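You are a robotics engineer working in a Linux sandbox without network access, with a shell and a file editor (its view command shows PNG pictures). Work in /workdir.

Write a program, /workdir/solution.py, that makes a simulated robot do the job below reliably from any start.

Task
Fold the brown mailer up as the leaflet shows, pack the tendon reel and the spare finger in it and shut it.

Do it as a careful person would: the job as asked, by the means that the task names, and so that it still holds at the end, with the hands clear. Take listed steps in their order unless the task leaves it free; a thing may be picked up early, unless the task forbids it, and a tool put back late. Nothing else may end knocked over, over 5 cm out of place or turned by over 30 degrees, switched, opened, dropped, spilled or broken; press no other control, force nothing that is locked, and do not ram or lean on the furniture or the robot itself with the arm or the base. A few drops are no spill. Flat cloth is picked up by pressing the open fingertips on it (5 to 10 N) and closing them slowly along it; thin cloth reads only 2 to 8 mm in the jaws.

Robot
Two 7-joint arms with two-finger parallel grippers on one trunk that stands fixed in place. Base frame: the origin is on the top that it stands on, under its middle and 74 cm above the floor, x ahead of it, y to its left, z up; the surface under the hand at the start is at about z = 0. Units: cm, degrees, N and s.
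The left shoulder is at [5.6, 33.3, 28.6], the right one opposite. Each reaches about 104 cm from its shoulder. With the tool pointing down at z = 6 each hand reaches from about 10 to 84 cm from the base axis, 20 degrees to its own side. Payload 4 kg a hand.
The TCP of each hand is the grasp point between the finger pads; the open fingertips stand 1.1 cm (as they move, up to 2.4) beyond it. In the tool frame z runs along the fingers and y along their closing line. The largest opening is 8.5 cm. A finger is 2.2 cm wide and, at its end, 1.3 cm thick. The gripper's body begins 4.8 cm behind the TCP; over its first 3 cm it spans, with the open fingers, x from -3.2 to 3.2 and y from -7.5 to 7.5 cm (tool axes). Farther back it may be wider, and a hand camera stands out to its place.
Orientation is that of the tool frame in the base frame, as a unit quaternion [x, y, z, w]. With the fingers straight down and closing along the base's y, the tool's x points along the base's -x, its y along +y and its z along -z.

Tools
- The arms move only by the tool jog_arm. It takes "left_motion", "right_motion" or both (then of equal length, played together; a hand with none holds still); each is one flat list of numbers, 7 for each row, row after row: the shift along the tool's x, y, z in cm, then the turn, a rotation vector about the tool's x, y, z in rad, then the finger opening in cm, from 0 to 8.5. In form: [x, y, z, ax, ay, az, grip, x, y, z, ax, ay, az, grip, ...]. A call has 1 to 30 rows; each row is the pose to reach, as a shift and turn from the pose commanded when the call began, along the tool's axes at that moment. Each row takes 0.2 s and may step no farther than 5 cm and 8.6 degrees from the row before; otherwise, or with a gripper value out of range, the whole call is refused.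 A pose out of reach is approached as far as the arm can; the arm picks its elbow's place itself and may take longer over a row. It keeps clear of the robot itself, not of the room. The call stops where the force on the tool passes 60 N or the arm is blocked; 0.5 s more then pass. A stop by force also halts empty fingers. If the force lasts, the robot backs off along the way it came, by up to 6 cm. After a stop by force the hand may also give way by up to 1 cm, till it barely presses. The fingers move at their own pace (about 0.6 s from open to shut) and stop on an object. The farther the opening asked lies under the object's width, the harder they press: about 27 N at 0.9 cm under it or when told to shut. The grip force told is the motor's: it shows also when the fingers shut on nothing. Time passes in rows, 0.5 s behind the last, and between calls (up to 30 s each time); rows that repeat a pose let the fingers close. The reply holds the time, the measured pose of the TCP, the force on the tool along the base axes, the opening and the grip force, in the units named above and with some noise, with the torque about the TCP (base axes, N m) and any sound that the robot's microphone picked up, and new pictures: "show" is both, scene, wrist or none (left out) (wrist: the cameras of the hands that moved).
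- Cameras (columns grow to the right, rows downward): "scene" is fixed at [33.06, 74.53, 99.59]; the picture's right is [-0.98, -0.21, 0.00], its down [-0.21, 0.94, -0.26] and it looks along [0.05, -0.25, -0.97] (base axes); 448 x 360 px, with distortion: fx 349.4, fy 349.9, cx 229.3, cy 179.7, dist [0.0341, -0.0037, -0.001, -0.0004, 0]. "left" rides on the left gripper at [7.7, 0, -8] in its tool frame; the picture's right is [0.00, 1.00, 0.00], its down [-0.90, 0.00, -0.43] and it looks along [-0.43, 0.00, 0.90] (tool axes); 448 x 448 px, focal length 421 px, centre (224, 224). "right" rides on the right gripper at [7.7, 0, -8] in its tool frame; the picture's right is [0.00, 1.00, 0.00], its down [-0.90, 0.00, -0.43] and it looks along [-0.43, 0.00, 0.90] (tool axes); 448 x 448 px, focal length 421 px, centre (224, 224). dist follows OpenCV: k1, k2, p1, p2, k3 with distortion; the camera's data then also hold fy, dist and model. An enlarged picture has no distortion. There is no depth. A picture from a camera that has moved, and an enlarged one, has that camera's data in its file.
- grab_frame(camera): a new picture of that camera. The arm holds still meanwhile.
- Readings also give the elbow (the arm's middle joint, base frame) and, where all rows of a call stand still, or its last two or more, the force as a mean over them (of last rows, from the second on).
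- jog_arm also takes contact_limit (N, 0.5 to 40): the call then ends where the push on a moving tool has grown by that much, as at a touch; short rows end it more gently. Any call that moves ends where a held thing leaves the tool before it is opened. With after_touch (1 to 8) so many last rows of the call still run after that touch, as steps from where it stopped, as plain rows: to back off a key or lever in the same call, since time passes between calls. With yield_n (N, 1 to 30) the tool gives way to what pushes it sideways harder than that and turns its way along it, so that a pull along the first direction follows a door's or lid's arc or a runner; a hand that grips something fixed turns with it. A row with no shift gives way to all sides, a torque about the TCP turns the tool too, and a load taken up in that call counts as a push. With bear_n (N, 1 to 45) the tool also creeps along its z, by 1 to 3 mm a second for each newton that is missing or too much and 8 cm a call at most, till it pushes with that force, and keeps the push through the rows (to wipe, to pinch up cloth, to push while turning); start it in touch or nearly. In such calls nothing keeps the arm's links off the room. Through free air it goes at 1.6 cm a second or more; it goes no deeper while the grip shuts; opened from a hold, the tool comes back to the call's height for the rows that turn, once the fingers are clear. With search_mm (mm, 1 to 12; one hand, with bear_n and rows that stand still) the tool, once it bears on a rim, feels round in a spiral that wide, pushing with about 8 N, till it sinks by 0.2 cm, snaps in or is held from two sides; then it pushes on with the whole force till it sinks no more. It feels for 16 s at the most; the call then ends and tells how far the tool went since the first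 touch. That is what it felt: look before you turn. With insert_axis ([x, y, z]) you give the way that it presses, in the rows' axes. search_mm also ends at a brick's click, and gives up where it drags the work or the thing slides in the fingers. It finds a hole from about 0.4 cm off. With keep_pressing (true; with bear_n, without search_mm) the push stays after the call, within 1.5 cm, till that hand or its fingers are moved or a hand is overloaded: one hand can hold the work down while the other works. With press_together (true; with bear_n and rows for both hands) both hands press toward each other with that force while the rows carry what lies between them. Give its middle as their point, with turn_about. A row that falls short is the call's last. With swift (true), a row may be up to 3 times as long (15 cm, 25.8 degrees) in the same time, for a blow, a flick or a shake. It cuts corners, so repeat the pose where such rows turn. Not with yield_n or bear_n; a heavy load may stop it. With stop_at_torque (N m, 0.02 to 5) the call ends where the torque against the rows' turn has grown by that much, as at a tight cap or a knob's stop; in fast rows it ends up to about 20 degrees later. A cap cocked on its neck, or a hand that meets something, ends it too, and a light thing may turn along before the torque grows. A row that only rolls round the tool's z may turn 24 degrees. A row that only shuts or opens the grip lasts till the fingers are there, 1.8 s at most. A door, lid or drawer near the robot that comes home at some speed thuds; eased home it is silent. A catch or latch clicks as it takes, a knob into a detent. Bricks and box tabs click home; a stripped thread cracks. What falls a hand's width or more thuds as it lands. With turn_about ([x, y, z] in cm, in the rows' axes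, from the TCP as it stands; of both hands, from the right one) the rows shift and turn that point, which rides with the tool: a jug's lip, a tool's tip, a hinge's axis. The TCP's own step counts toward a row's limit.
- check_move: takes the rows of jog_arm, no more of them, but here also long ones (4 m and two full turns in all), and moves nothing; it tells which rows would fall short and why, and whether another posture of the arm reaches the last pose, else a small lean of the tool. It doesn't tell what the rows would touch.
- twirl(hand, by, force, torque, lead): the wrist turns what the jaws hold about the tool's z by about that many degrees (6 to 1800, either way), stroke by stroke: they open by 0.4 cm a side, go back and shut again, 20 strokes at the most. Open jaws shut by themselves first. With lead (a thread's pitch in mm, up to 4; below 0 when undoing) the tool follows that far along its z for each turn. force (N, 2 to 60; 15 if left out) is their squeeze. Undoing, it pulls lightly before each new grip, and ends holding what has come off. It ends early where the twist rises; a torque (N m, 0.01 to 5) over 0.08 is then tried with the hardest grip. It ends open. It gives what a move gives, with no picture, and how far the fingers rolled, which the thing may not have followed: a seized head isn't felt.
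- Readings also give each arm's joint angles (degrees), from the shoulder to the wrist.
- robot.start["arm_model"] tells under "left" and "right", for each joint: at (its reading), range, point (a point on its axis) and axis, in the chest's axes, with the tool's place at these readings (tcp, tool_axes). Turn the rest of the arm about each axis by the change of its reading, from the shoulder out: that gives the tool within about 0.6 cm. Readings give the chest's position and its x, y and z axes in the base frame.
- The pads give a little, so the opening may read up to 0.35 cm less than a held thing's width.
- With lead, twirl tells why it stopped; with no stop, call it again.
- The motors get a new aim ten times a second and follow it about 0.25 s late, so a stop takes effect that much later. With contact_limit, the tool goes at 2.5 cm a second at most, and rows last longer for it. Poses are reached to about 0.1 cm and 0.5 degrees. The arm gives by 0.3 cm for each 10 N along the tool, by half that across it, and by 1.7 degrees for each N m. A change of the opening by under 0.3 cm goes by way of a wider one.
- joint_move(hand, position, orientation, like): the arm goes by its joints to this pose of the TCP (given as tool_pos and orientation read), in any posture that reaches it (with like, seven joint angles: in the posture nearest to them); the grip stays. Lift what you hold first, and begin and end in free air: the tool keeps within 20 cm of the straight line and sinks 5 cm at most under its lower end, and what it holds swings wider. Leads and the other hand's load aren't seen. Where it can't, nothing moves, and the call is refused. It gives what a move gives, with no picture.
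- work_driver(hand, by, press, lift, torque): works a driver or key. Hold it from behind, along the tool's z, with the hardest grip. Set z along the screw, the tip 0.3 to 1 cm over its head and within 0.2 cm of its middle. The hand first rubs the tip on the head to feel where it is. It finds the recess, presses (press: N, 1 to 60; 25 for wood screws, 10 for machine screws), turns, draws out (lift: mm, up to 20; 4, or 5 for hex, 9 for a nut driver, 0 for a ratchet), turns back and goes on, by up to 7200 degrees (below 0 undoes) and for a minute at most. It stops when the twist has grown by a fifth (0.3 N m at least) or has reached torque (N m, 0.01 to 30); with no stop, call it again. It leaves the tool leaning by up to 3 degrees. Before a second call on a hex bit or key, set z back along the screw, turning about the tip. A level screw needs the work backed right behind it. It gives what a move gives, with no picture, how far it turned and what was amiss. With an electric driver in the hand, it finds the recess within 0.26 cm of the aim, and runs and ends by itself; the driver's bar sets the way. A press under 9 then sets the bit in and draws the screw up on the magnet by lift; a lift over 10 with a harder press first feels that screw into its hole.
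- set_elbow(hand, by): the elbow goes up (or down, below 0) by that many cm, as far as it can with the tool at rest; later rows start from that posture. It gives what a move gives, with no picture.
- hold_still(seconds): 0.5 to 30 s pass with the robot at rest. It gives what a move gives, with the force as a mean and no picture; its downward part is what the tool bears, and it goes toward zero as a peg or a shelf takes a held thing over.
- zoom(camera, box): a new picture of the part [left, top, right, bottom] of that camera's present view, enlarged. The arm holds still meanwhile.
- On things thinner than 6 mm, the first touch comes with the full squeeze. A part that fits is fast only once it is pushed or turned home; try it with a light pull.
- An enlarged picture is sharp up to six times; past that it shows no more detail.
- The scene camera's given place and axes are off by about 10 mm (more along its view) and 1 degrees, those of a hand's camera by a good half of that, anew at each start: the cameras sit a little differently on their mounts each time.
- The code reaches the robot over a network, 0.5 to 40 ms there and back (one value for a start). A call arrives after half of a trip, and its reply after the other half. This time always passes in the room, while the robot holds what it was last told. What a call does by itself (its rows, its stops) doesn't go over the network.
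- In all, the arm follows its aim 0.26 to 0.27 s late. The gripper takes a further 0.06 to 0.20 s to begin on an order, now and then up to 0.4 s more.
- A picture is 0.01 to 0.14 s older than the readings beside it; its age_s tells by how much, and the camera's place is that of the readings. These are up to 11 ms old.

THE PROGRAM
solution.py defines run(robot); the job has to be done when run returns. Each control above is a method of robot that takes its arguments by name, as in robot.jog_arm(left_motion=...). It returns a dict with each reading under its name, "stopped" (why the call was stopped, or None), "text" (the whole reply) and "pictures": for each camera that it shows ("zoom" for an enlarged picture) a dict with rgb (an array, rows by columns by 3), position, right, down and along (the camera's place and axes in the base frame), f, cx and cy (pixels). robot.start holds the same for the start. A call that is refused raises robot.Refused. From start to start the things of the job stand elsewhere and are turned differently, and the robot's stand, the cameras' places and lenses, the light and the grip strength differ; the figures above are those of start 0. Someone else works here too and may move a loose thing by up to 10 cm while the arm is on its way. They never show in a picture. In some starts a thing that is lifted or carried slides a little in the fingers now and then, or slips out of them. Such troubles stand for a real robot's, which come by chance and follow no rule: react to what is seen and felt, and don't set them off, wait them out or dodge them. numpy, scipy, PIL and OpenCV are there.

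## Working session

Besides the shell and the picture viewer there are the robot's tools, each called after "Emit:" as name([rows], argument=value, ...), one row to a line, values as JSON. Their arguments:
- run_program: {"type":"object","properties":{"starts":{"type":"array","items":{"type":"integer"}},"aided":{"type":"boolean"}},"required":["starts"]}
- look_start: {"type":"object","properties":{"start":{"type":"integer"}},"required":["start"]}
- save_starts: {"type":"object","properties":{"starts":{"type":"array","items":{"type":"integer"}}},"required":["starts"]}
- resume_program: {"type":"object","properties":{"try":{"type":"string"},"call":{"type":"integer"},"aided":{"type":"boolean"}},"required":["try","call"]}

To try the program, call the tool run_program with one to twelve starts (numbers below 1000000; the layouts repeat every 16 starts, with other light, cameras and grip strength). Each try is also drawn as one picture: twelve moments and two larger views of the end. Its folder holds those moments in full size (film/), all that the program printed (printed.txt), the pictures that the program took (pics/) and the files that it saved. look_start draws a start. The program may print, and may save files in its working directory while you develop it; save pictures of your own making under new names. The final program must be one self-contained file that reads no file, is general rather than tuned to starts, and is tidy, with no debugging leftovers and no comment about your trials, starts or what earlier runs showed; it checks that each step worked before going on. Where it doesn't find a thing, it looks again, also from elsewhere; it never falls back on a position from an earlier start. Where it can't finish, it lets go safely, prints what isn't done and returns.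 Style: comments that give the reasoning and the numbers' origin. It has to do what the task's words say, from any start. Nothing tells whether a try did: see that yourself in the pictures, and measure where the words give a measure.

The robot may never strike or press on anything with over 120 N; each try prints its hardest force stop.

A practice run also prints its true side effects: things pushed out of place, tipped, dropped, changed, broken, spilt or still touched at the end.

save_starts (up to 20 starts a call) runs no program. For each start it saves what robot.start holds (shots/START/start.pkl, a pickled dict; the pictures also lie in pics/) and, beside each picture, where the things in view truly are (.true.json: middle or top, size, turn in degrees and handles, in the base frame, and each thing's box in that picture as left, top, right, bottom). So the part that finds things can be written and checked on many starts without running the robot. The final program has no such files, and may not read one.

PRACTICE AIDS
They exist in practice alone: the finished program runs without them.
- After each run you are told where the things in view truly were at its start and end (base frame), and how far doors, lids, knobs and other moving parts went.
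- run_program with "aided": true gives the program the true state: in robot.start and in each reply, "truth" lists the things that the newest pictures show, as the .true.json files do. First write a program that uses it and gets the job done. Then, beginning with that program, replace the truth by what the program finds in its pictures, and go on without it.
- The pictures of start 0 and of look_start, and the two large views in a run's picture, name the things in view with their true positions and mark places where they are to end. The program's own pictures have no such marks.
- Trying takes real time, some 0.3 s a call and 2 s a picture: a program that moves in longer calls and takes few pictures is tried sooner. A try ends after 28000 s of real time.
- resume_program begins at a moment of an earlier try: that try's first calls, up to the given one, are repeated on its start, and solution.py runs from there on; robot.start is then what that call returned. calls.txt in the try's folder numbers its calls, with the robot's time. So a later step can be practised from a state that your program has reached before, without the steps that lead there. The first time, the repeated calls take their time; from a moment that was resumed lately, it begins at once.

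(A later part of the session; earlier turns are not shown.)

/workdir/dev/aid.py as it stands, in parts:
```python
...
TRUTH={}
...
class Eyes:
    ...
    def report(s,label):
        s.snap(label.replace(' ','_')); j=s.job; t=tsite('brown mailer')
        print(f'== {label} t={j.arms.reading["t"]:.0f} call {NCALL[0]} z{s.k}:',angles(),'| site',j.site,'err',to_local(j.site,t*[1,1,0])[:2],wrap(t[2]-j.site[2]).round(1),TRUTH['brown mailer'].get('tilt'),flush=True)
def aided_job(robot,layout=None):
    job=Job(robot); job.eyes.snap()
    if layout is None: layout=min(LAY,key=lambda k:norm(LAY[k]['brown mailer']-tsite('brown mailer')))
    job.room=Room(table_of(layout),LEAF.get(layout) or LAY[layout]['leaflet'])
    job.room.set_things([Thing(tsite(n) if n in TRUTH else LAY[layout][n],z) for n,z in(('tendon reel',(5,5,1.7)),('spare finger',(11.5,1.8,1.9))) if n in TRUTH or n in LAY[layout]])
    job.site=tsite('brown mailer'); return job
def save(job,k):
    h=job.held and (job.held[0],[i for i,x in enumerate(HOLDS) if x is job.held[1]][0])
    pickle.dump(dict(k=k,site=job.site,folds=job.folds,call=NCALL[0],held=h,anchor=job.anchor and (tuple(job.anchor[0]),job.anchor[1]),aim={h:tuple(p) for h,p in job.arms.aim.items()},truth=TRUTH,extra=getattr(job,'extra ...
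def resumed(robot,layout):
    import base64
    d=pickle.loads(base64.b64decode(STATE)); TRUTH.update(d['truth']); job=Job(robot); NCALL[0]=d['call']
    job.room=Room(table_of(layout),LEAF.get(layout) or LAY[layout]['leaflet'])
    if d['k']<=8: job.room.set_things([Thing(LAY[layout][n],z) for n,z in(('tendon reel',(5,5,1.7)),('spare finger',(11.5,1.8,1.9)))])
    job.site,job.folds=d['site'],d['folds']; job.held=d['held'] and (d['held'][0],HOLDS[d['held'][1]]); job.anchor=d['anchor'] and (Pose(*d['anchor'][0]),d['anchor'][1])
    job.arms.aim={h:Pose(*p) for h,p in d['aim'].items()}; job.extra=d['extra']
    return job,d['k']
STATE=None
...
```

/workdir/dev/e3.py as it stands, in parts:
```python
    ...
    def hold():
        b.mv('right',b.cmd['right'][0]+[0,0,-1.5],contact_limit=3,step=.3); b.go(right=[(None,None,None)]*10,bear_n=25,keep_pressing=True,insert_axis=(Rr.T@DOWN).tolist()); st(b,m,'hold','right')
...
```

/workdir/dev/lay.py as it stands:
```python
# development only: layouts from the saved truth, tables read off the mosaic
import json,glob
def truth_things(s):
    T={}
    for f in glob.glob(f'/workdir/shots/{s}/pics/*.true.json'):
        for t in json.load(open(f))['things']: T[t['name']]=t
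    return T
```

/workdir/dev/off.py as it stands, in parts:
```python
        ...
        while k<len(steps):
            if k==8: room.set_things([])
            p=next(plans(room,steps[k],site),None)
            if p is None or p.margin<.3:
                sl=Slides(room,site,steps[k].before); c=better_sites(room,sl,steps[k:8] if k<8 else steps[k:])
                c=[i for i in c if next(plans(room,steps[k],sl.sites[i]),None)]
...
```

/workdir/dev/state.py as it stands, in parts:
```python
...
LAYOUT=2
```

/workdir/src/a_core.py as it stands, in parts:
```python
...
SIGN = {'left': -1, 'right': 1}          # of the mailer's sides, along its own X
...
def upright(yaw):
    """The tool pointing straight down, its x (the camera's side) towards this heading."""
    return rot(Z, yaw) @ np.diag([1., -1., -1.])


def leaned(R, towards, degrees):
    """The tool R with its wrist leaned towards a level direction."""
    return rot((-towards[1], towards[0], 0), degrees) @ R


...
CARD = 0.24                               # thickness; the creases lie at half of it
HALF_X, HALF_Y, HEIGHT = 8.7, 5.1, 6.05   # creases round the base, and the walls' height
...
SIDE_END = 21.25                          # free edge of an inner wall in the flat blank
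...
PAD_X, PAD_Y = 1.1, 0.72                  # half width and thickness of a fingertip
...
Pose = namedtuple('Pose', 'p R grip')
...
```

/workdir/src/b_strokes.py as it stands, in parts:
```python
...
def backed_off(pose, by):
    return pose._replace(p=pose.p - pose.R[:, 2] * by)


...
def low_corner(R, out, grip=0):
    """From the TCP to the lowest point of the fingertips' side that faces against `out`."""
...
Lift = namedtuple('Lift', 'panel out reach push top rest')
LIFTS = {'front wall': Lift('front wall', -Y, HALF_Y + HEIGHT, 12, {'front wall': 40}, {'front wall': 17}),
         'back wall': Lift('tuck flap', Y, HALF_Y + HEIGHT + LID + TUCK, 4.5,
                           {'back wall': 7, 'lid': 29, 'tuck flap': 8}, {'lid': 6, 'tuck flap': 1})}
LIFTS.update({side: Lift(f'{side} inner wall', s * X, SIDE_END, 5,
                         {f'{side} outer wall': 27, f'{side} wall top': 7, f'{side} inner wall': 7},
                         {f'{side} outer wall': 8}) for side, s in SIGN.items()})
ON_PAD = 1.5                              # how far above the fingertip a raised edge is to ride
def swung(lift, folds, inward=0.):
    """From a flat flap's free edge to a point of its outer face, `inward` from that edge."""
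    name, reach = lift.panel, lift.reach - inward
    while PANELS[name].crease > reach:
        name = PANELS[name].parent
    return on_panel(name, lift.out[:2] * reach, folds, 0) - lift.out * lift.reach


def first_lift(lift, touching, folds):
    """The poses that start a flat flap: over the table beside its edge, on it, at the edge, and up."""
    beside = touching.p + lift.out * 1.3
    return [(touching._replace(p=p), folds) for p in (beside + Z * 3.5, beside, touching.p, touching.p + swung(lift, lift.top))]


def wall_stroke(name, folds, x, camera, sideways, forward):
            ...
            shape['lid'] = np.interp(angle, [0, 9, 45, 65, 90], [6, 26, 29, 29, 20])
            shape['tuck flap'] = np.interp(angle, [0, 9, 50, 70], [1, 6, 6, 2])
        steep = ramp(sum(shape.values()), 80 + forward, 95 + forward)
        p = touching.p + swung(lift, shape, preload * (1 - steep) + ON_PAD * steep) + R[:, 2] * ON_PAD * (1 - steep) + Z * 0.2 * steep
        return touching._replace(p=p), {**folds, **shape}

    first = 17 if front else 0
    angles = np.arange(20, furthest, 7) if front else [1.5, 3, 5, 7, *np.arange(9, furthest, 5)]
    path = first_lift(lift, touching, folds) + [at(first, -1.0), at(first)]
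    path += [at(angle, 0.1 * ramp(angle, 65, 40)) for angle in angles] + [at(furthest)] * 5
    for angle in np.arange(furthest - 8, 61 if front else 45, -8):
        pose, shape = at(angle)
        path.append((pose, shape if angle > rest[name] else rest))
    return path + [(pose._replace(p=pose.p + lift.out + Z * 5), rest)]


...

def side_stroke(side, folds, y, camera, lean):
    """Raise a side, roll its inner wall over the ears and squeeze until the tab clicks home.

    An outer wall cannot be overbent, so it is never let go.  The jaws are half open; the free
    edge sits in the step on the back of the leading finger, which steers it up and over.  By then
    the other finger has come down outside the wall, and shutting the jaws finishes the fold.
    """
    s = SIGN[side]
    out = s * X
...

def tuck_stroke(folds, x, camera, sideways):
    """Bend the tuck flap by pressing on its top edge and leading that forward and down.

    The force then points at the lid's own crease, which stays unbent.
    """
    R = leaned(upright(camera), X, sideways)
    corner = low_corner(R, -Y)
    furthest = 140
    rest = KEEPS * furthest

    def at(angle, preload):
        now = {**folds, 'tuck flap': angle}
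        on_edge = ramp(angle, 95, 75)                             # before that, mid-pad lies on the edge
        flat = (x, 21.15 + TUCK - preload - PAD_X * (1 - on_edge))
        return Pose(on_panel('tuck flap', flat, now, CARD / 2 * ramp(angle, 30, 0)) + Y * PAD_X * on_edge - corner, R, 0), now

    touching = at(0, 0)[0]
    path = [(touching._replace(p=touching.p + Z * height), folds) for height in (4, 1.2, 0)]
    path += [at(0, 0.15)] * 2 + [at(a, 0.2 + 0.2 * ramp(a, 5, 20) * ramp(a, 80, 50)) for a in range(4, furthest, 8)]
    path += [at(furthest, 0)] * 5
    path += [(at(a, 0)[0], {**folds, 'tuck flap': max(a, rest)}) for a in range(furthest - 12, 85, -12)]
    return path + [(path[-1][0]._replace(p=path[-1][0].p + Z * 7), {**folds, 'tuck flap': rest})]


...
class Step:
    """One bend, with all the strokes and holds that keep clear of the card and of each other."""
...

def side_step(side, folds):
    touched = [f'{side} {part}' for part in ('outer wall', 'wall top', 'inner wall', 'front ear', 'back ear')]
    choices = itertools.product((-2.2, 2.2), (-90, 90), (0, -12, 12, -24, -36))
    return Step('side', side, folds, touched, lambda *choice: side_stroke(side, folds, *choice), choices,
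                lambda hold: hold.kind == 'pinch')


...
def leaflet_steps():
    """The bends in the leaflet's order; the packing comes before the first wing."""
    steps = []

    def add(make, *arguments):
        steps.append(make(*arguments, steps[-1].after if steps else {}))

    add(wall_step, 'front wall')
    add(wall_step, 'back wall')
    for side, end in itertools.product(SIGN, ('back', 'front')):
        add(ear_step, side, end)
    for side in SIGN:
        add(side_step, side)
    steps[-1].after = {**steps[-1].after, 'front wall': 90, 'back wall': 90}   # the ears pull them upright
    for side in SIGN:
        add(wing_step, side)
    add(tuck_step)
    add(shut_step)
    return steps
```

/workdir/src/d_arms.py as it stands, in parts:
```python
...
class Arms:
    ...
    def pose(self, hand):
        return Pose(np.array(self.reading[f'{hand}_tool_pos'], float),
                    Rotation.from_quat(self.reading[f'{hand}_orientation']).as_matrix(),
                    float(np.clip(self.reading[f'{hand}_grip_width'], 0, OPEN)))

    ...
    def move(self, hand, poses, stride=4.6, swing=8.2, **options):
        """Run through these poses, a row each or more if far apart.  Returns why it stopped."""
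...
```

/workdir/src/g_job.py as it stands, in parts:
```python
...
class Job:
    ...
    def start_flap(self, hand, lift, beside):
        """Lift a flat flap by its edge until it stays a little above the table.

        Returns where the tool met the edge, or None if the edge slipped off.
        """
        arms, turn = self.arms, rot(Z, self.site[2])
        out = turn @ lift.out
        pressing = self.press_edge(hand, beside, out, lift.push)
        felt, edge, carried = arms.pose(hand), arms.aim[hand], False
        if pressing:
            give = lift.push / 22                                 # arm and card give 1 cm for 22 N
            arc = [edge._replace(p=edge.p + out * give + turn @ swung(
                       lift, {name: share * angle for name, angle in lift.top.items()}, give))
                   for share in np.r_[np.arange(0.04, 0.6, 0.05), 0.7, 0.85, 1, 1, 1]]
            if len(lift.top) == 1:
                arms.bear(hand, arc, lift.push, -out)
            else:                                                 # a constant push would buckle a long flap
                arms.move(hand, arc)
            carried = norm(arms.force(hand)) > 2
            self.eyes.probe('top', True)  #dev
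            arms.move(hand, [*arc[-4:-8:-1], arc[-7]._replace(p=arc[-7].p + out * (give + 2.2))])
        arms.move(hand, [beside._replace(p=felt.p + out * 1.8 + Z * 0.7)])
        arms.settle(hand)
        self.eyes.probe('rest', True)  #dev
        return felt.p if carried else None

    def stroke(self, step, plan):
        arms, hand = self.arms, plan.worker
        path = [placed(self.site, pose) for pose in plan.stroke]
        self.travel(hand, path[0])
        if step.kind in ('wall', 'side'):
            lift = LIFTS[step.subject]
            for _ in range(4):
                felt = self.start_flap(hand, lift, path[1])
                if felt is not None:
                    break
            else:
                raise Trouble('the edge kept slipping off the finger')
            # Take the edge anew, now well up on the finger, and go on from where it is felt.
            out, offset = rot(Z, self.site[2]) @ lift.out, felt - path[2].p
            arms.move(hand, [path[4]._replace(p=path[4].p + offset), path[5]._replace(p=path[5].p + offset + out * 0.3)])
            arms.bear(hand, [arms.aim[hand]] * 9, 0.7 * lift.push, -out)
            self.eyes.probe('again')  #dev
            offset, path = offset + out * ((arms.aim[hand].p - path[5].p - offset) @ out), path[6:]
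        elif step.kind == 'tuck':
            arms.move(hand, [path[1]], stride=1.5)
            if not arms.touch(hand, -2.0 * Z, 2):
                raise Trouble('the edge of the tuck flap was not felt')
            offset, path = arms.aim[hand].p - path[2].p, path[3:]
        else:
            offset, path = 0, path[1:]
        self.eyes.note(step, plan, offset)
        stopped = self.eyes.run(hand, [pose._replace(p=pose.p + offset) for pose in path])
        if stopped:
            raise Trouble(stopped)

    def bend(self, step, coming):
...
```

```bash
cd /workdir
python - <<'EOF'
s=open('src/b_strokes.py').read()
s=s.replace('''LIFTS.update({side: Lift(f'{side} inner wall', s * X, SIDE_END, 5,
                         {f'{side} outer wall': 27, f'{side} wall top': 7, f'{side} inner wall': 7},
                         {f'{side} outer wall': 8}) for side, s in SIGN.items()})''','''LIFTS.update({side: Lift(f'{side} inner wall', s * X, SIDE_END, 5, {f'{side} wall top': 36, f'{side} inner wall': 14},
                         {f'{side} wall top': 13}) for side, s in SIGN.items()})''')
s=s.replace("path = first_lift(lift, touching, folds) + [at(first, -1.0), at(first)]","path = first_lift(lift, touching, folds) + [at(first, -1.0)] * 3 + [at(first)]")
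a=s.index("def side_stroke("); b=s.index("def tuck_stroke(")
new='''def side_folds(side, folds, raised, rolled):
    """The outer wall pushes the ears in as it rises.  Of the double crease, the first one yields first."""
    ears = {f'{side} {end} ear': max(folds[f'{side} {end} ear'], raised) for end in ('front', 'back')}
    inner = max(min(0.4 * rolled, 14), rolled - 90)
    return {**folds, **ears, f'{side} outer wall': raised, f'{side} wall top': rolled - inner, f'{side} inner wall': inner}


def astride(R, out, x, y, height, grip):
    """The jaws closing along `out`, with the outer finger's pad at x and the tips at a height."""
    low = low_corner(R, out, grip)
    return Pose(out * (x - grip / 2) + Y * (y - low[1]) + Z * (height - low[2]), R, grip)


def side_stroke(side, folds, y, camera, lean):
    """Raise a side's outer wall.

    The double crease above it is only half as strong as its own, so a push on the free edge
    raises the inner wall instead.  That serves as a handle: the jaws shut on it and pull it up.
    """
    lift = LIFTS[side]
    out, R, grip = lift.out, leaned(upright(camera), Y, lean), 6.8
    touching = Pose(out * SIDE_END + Y * y - low_corner(R, out), R, 0)

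    def edge(raised, rolled):
        shift = swung(lift, side_folds(side, folds, raised, rolled))
        return SIDE_END + shift @ out, shift[2]

    def at(x, height, opening, raised, rolled):
        return astride(R, out, x, y, height, opening), side_folds(side, folds, raised, rolled)

    first = lift.rest[f'{side} wall top']
    x, z = edge(0, first)
    below = z - 0.5                                               # the tips clear the outer wall
    path = first_lift(lift, touching, folds)
    path += [at(x + 3.5, 4.5, 0, 0, first), at(x + 1, 4.5, grip, 0, first), at(x + 1, 0.5, grip, 0, first), at(x, 0.5, grip, 0, first)]
    for rolled in range(first + 3, 47, 5):
        x, z = edge(0, rolled)
        path.append(at(x - 0.1, z - below, grip, 0, rolled))
    shut_x, shut_z = edge(0, 90)
    centre, depth = shut_x - CARD / 2, shut_z - (z - below)
    for share in (0.2, 0.4, 0.6, 0.8, 1, 1, 1, 1):
        opening = grip * (1 - share)
        path.append(at((x - grip / 2) * (1 - share) + centre * share + opening / 2, z - below, opening, 0, 45 + 45 * share))
    for raised in [*range(6, 91, 6), 90, 90, 90]:
        x, z = edge(raised, 90 - raised)
        path.append(at(x - CARD / 2, z - depth, 0, raised, 90 - raised))
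    path += [at(x + 0.8 * opening, z - depth, opening, 90 - 6 * opening, 6 * opening) for opening in (1.7, 3.4, 5.1, grip, grip)]
    return path + [at(x + 0.8 * grip, z + 1.5, grip, 50, 40)]


def roll_stroke(side, folds, y, camera, lean):
    """Roll a raised side's inner wall over the ears and squeeze until its tab clicks home.

    One finger of the half open jaws leads the inner wall over.  By then the other one has come
    down outside the outer wall, and shutting the jaws finishes the fold.
    """
    out, R, grip = LIFTS[side].out, leaned(upright(camera), Y, lean), 4.6

    def leading(raised, rolled, away=0.):
        now = side_folds(side, folds, raised, rolled)
        point = out * SIDE_END + swung(LIFTS[side], now, 2.3)
        slope = np.radians(raised + rolled)
        shoulder = max(0.68 * np.sin(slope) + 0.55 * np.cos(slope), 0) / max(np.sin(slope), 0.5)
        return astride(R, out, point @ out + shoulder + away + PAD_Y + grip, y, point[2], grip), now

    def squeezing(opening, height, slack, rolled):
        x = HALF_X + CARD / 2 + slack - max(0.84 - opening, 0) / 2
        return astride(R, out, x, y, height, opening), side_folds(side, folds, 90, rolled)

    start = leading(50, 40, 2.5)
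    path = [(backed_off(start[0], 4), start[1]), start]
    path += [leading(*np.interp(k, range(0, 16, 3), column)) for k in range(16)
             for column in ()] + [leading(*state) for state in ((50, 40), (54, 44), (58, 49), (62, 55), (65, 62), (68, 69),
                                                               (70, 76), (72, 83), (74, 90), (75, 97), (77, 103))]
    path += [squeezing(*row) for row in ((grip, 5.8, 1.2, 96), (grip, 5.4, 0.6, 100), (grip, 4.7, 0.3, 110), (grip, 4.0, 0.3, 119),
                                         (4.2, 3.4, 0.3, 128), (3.4, 3.0, 0.3, 140), (2.6, 3.0, 0.3, 150),
                                         (1.8, 3.0, 0.2, 162), (1.2, 3.0, 0.1, 172))]
    path += [squeezing(0, 3.0, 0, 180)] * 6
    opened = squeezing(3.0, 3.0, 1.08, 180)
    return path + [opened] * 3 + [(backed_off(opened[0], 7), opened[1])]


'''
new=new.replace('''    path += [leading(*np.interp(k, range(0, 16, 3), column)) for k in range(16)
             for column in ()] + [leading(*state) for state in ((50, 40), (54, 44), (58, 49), (62, 55), (65, 62), (68, 69),
                                                               (70, 76), (72, 83), (74, 90), (75, 97), (77, 103))]
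''','''    path += [leading(*state) for state in ((50, 40), (54, 44), (58, 49), (62, 55), (65, 62), (68, 69), (70, 76),
                                           (72, 83), (74, 90), (75, 97), (77, 103))]
''')
s=s[:a]+new+s[b:]
s=s.replace('''def side_step(side, folds):
    touched = [f'{side} {part}' for part in ('outer wall', 'wall top', 'inner wall', 'front ear', 'back ear')]
    choices = itertools.product((-2.2, 2.2), (-90, 90), (0, -12, 12, -24, -36))
    return Step('side', side, folds, touched, lambda *choice: side_stroke(side, folds, *choice), choices,
                lambda hold: hold.kind == 'pinch')
''','''def side_step(side, kind, folds):
    touched = [f'{side} {part}' for part in ('outer wall', 'wall top', 'inner wall', 'front ear', 'back ear')]
    choices = itertools.product((-2.2, 2.2) if kind == 'side' else (-1.2, 0, 1.2), (-90, 90), (0, -12, 12, -24, -36))
    stroke = side_stroke if kind == 'side' else roll_stroke
    return Step(kind, side, folds, touched, lambda *choice: stroke(side, folds, *choice), choices,
                lambda hold: hold.kind == 'pinch')
''')
s=s.replace('''    for side in SIGN:
        add(side_step, side)
''','''    for side, kind in itertools.product(SIGN, ('side', 'roll')):
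        add(side_step, side, kind)
''')
open('src/b_strokes.py','w').write(s)
s=open('src/g_job.py').read()
s=s.replace("if len(lift.top) == 1:\n","if lift.panel != 'tuck flap':\n").replace("# a constant push would buckle a long flap","# a constant push would buckle the lid")
s=s.replace("arms.move(hand, [path[4]._replace(p=path[4].p + offset), path[5]._replace(p=path[5].p + offset + out * 0.3)])",
"path[7] = path[7]._replace(p=path[7].p + out * 0.3)\n            arms.move(hand, [pose._replace(p=pose.p + offset) for pose in path[4:8]], stride=2.5)")
s=s.replace("offset, path = offset + out * ((arms.aim[hand].p - path[5].p - offset) @ out), path[6:]","offset, path = offset + out * ((arms.aim[hand].p - path[7].p - offset) @ out + 0.3), path[8:]")
open('src/g_job.py','w').write(s)
EOF
cat > dev/m1.py <<'EOF'
def run(robot):
    job,k0=resumed(robot,LAYOUT) if STATE else (aided_job(robot),0); steps=leaflet_steps()
    for k in range(k0,LAST):
        step=steps[k]
        job.eyes.chunk=CHUNK.get(k,99)
        job.eyes.pics=k in CHUNK
        job.bend(step,steps[k:10]); job.eyes.report(step.subject); save(job,k+1)
        if step.subject in TRUTH and TRUTH[step.subject]['now']<50: return
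CHUNK={6:7,7:4}; LAST=8
EOF
sed -i 's/if k==8: room/if k==10: room/; s/steps\[k:8\] if k<8/steps[k:10] if k<10/' dev/off.py; sed -i "s/if d\['k'\]<=8/if d['k']<=10/" dev/aid.py
python dev/off.py 2; ./rs runs/035_start2 6 dev/m1.py
```

```text
== layout 2 [  27.5   43.4 -108. ]
 0l2.7 1l2.6 2l1.6 3l3.0
   slide 15 to [ 36.5  34.4 222. ]:  4r1.7
   slide 4 to [ 39.5  31.4 222. ]:  5r2.6 6l2.6 7l2.2 8r2.6 9r2.2 10l3.0 11r2.1 12l2.3 13l1.7   (96s)
resume 035_start2 call 103
```

```bash
cd /workdir; wc -l src/*.py dev/*.py; cat dev/m1.py
```

```text
   289 src/a_core.py
   431 src/b_strokes.py
   289 src/c_plan.py
    76 src/d_arms.py
   249 src/g_job.py
    74 dev/aid.py
    20 dev/diag.py
    19 dev/e1.py
    19 dev/e2.py
    35 dev/e3.py
    12 dev/e4.py
    23 dev/e5.py
    16 dev/e6.py
    20 dev/gm.py
    11 dev/kin.py
     7 dev/lay.py
   122 dev/lib0.py
     9 dev/m1.py
    12 dev/m2.py
    27 dev/m3.py
    24 dev/m4.py
    24 dev/m5.py
    23 dev/off.py
    13 dev/rect.py
     2 dev/state.py
    10 dev/tables.py
  1856 total
def run(robot):
    job,k0=resumed(robot,LAYOUT) if STATE else (aided_job(robot),0); steps=leaflet_steps()
    for k in range(k0,LAST):
        step=steps[k]
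        job.eyes.chunk=CHUNK.get(k,99)
        job.eyes.pics=k in CHUNK
        job.bend(step,steps[k:10]); job.eyes.report(step.subject); save(job,k+1)
        if step.subject in TRUTH and TRUTH[step.subject]['now']<50: return
CHUNK={6:7,7:4}; LAST=8
```

```bash
cd /workdir; cat src/a_core.py
```

```text
"""Fold the brown mailer as its leaflet shows, pack the reel and the spare finger, and shut it.

One hand holds the card while the other bends one crease at a time.  Every bend is a stroke
written in the mailer's own frame; a small planner picks the hand, its lean and the hold, and
slides the card to a better place on the table when nothing fits where it lies.
Units: cm, degrees, N, s.
"""
import functools
import itertools
from collections import namedtuple

import cv2
import numpy as np
from scipy import ndimage, optimize, sparse
from scipy.sparse.csgraph import dijkstra
from scipy.spatial.transform import Rotation

X, Y, Z = np.eye(3)
HANDS = ('left', 'right')
OTHER = {'left': 'right', 'right': 'left'}
SIGN = {'left': -1, 'right': 1}          # of the mailer's sides, along its own X


class Trouble(Exception):
    """A step cannot be done or did not work."""


# ---------------------------------------------------------------------------- small geometry

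def norm(v):
    return np.sqrt((np.asarray(v) ** 2).sum(-1))


def unit(v):
    return np.asarray(v, float) / norm(v)[..., None]


def rot(axis, degrees):
    """Rotation matrices about one axis; degrees may be an array."""
    x, y, z = unit(axis)
    cross = np.array([[0, -z, y], [z, 0, -x], [-y, x, 0]])
    a = np.radians(degrees)[..., None, None]
    return np.eye(3) + np.sin(a) * cross + (1 - np.cos(a)) * (cross @ cross)


def apply(R, v):
    return (R @ np.asarray(v, float)[..., None])[..., 0]


def rotvec(R):
    return Rotation.from_matrix(R).as_rotvec()


def wrap(degrees):
    return (np.asarray(degrees) + 180) % 360 - 180


def heading(v):
    return np.degrees(np.arctan2(v[..., 1], v[..., 0]))


def ramp(x, start, end):
    """0 before start, 1 after end, linear between."""
    return float(np.clip((x - start) / (end - start), 0, 1))


def upright(yaw):
    """The tool pointing straight down, its x (the camera's side) towards this heading."""
    return rot(Z, yaw) @ np.diag([1., -1., -1.])


def leaned(R, towards, degrees):
    """The tool R with its wrist leaned towards a level direction."""
    return rot((-towards[1], towards[0], 0), degrees) @ R


def lean_of(R):
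    return np.degrees(np.arccos(np.clip(-R[..., 2, 2], -1, 1)))


def to_world(site, points):
    """Mailer frame to base frame; a site is the mailer's (x, y, yaw)."""
    return np.asarray(points, float) @ rot(Z, site[2]).T + [site[0], site[1], 0]


# ---------------------------------------------------------------------------- the card
# Mailer frame: origin under the middle of the base, +Y towards the lid, +X to its right.
# The outline and the creases were measured in rectified close-ups of the flat blank.

CARD = 0.24                               # thickness; the creases lie at half of it
HALF_X, HALF_Y, HEIGHT = 8.7, 5.1, 6.05   # creases round the base, and the walls' height
LID, TUCK, WING_X, EAR_X = 10.0, 5.5, 7.75, 8.4
SIDE_END = 21.25                          # free edge of an inner wall in the flat blank
Panel = namedtuple('Panel', 'parent crease out outline')   # out: from the crease, when flat


def _panels():
    def both(half):
        return np.array(half + [(-x, y) for x, y in half[::-1]])

    panels = {
        'base': Panel(None, 0, Y, both([(8.7, -5.1), (8.7, 5.1)])),
        'front wall': Panel('base', 5.1, -Y, both([(8.4, -11.15), (8.4, -5.1)])),
        'back wall': Panel('base', 5.1, Y, both([(8.4, 5.1), (8.4, 11.15)])),
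        'lid': Panel('back wall', 11.15, Y, both([(7.75, 11.15), (7.75, 21.15)])),
        'tuck flap': Panel('lid', 21.15, Y, both([(7.3, 21.15), (7.3, 24.4), (6.65, 26.0), (5.0, 26.65)])),
    }
    ear = np.array([(8.4, 5.4), (13.15, 5.4), (13.15, 9.4), (10.7, 10.9), (8.4, 11.0)])
    wing = np.array([(7.75, 11.4), (8.6, 11.5), (10.7, 12.9), (13.0, 15.6), (13.0, 18.8), (7.75, 20.6)])
    for side, s in SIGN.items():
        for name, parent, crease, outline in (
                ('front ear', 'front wall', EAR_X, ear * [1, -1]),
                ('back ear', 'back wall', EAR_X, ear),
                ('lid wing', 'lid', WING_X, wing),
                ('outer wall', 'base', 8.7, [(8.7, -5.2), (14.75, -5.2), (14.75, 5.2), (8.7, 5.2)]),
                ('wall top', f'{side} outer wall', 14.75, [(14.75, -4.9), (15.35, -4.9), (15.35, 4.9), (14.75, 4.9)]),
                ('inner wall', f'{side} wall top', 15.35, [(15.35, -4.85), (21.25, -4.65), (21.25, 4.65), (15.35, 4.85)])):
            panels[f'{side} {name}'] = Panel(parent, crease, s * X, np.array(outline) * [s, 1])
    return panels


PANELS = _panels()


def along_outline(outline, spacing):
    """Points round a closed polygon, about so far apart."""
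    ends = np.roll(outline, -1, 0)
    return np.concatenate([np.linspace(a, b, int(np.ceil(norm(b - a) / spacing)), endpoint=False)
                           for a, b in zip(outline, ends)])


def within(outline, points, margin=0.):
    contour = outline.astype('f4')
    return np.array([cv2.pointPolygonTest(contour, (float(x), float(y)), True) > margin for x, y in points], bool)


def _dots(outline):
    """Rim and face of a panel as points, closer together than the hand's thinnest link (1.3)."""
    low, high = outline.min(0), outline.max(0)
    grid = np.mgrid[low[0]:high[0]:1.1, low[1]:high[1]:1.1].reshape(2, -1).T
    return np.concatenate([along_outline(outline, 0.8), grid[within(outline, grid, 0.4)]])


DOTS = {name: _dots(panel.outline) for name, panel in PANELS.items()}


@functools.lru_cache(maxsize=4096)
def _hinge(name, degrees):
    out, crease = PANELS[name].out, PANELS[name].crease
    turn = rot(np.cross(out, Z), degrees)
    pivot = out * crease + Z * CARD / 2
    return turn, pivot - turn @ pivot


def placement(name, folds):
    """(R, t) that take a panel from the flat blank to where these fold angles put it."""
    R, t = np.eye(3), np.zeros(3)
    while name != 'base':
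        if folds.get(name):
            turn, shift = _hinge(name, float(folds[name]))
            R, t = turn @ R, turn @ t + shift
        name = PANELS[name].parent
    return R, t


def on_panel(name, flat, folds, level=CARD / 2):
    """Where points of the flat blank are; level 0 is the outer face and CARD the inner one."""
    R, t = placement(name, folds)
    flat = np.asarray(flat, float)
    return flat @ R[:, :2].T + R[:, 2] * level + t


def raised_dots(folds, names=PANELS):
    """Points of the card that stand above the table, in the mailer frame."""
    dots = np.concatenate([on_panel(name, DOTS[name], folds) for name in names])
    return np.concatenate([dots[dots[:, 2] > 0.5], [[0, 0, -99]]])


# ---------------------------------------------------------------------------- hand and arm
# Sizes in the tool frame, from side views of the gripper and from touching the table with it.

PAD_X, PAD_Y = 1.1, 0.72                  # half width and thickness of a fingertip
OPEN = 8.5
Pose = namedtuple('Pose', 'p R grip')


def tip_z(grip):
    """How far the fingertips stand beyond the TCP; they swing back as they open."""
    return np.interp(grip, [0, 2, 4, 6, 8.5], [2.4, 2.43, 2.25, 1.87, 1.09])


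@functools.lru_cache(maxsize=256)
def hand_boxes(grip):
    """The hand as boxes (x0, x1, |y|0, |y|1, z0, z1); the first two are the finger's end."""
    t, h = tip_z(grip), grip / 2
    return np.array([
        (-1.1, 1.1, h, h + 0.72, t - 3.7, t),                    # pad
        (-0.8, 0.8, h + 0.6, h + 1.4, t - 3.6, t - 0.55),        # back of the finger
        (-1.95, 1.95, h + 0.1, h + 1.7, t - 4.8, t - 3.3),       # its joint
        (-0.8, 0.8, h + 1.4, h + 3.1, t - 5.7, t - 4.1),         # its lever
        (-1.95, 1.95, h * 0.7, h + 1.3, -6.5, t - 4.6),          # inner link
        (-1.3, 1.3, 6.0, 7.45, -6.5, -2.9),                      # outer link: stays out when shut
        (-1.95, 1.95, -1, 2.8, -6.5, -4.8),                      # palm
        (-1.95, 1.95, -1, 7.0, -9.7, -6.3),
        (-5.3, 0, -1, 1.6, -12.5, -8.3),                         # plug
        (-4.0, 4.0, -1, 4.0, -31, -9.5),                         # body and wrist
        (4.0, 10.6, -1, 1.6, -13, -8.0),                         # hand camera
        (3.0, 8.4, -1, 4.9, -17.5, -13.8)])                      # the wrist's own camera housing


def hand_gap(pose, dots, parts=slice(None)):
    """Least distance, axis by axis, from some parts of the hand to a set of points."""
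    q = ((dots - pose.p) @ pose.R).astype('f4')
    q[:, 1] = abs(q[:, 1])
    q = q[(abs(q[:, 0] - 2.6) < 11) & (q[:, 1] < 10.5) & (q[:, 2] < 5.5)].T[:, :, None]
    if not q.size:
        return 3.
    b = hand_boxes(pose.grip)[parts].T.astype('f4')
    return min(3., float(np.maximum(b[0::2, None] - q, q - b[1::2, None]).max(0).min()))


def lowest_link(pose):
    """Height of the hand's lowest point other than the fingers' ends."""
    b = hand_boxes(pose.grip)[2:]
    x, y, z = pose.R[2]
    return pose.p[2] + ((b[:, :2] * x).min(1) - b[:, 3] * abs(y) + (b[:, 4:] * z).min(1)).min()


# The same hand as balls (x, y, z, radius) for the rougher tests against the room and the other arm.
BALLS = np.array([(0, s * y, z, r) for s in (1, -1)
                  for y, z, r in ((0.6, 1.0, 1.3), (1.2, -2.0, 2.2), (6.7, -4.0, 1.5), (5.8, -7.6, 2.4))]
                 + [(0, 0, -7, 3.4), (-0.6, 0, -11.5, 5.0), (8.5, 0, -10.2, 2.6), (6, 2.6, -15.6, 2.9),
                    (6, -2.6, -15.6, 2.9), (0, 0, -18, 4.5), (0, 0, -24.5, 4.9), (0, 0, -31, 6.0)])
BALL_SPREAD = np.zeros((len(BALLS), 3))
BALL_SPREAD[[0, 1, 4, 5], 1] = 0.5, 0.5, -0.5, -0.5             # the fingers' balls move with the opening
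LINK_RADII = np.array([5.3] * 10)
ARM_RADII = np.concatenate([BALLS[:, 3], LINK_RADII])

# The arm, from robot.start['arm_model']: shoulder, upper arm, forearm, wrist centre to TCP.
SHOULDER = {'left': np.array([6, 33, 28.58]), 'right': np.array([6, -33, 28.58])}
UPPER_ARM, FOREARM, WRIST = 42.08, 31.43, 30.95


def hand_balls(p, R, grip):
    local = BALLS[:, :3] + np.asarray(grip)[..., None, None] * BALL_SPREAD
    return p[..., None, :] + local @ np.swapaxes(R, -1, -2)


def posture(hand, p, R):
    """Elbow, wrist and ease of the arm with its elbow up, as the robot carries it.

    Ease is the least margin to a joint's limit, in cm or in steps of 3 to 5 degrees; it is
    negative where the pose should not be asked for.
    """
    axis = R[..., 2]
    wrist = p - WRIST * axis
    span = norm(wrist - SHOULDER[hand])
    towards = (wrist - SHOULDER[hand]) / span[..., None]
    level = norm(towards[..., :2]) + 1e-9
    cosine = np.clip((UPPER_ARM ** 2 + span ** 2 - FOREARM ** 2) / (2 * UPPER_ARM * span), -1, 1)
    up = (Z - towards * towards[..., 2:]) / level[..., None]
    elbow = SHOULDER[hand] + UPPER_ARM * (towards * cosine[..., None] + up * np.sqrt(1 - cosine ** 2)[..., None])
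    fore = np.einsum('...i,...ij->...j', unit(wrist - elbow), R)     # the forearm in tool axes
    bend = np.degrees(np.arccos(np.clip(fore[..., 2], -1, 1)))       # joint 6
    roll = heading(fore)                                             # joint 7
    sideways = (towards[..., 0] * axis[..., 1] - towards[..., 1] * axis[..., 0]) / level
    under = (unit(wrist - elbow) * up).sum(-1) * (axis * towards).sum(-1) \
        - (unit(wrist - elbow) * towards).sum(-1) * (axis * up).sum(-1)
    twist = np.degrees(np.arctan2(abs(sideways), under))             # joint 5
    ease = np.minimum.reduce([71.5 - span, span - 25.5, span * level - 12,
                              (113 - bend) / 3, (bend - 14) / 3, (160 - abs(roll)) / 4, (110 - twist) / 5,
                              (165 - abs(heading(towards))) / 5])
    return elbow, wrist, ease


def arm_balls(hand, p, R, grip, elbow=None):
    """Centres of the balls of hand, forearm and upper arm (ARM_RADII), and the arm's ease."""
    usual, wrist, ease = posture(hand, p, R)
    elbow = (usual if elbow is None else elbow)[..., None, :]
    fore = elbow + (wrist[..., None, :] - elbow) * np.linspace(0, 0.8, 5)[:, None]
    upper = SHOULDER[hand] + (elbow - SHOULDER[hand]) * np.linspace(0.17, 0.83, 5)[:, None]
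    return np.concatenate([hand_balls(p, R, grip), fore, upper], -2), ease


def balls_gap(a, a_radii, b, b_radii):
    """Least gap between two sets of balls; leading axes broadcast."""
    squared = (a ** 2).sum(-1)[..., :, None] + (b ** 2).sum(-1)[..., None, :] - 2 * a @ np.swapaxes(b, -1, -2)
    return (np.sqrt(np.maximum(squared, 0)) - a_radii[:, None] - b_radii).min((-1, -2))
```

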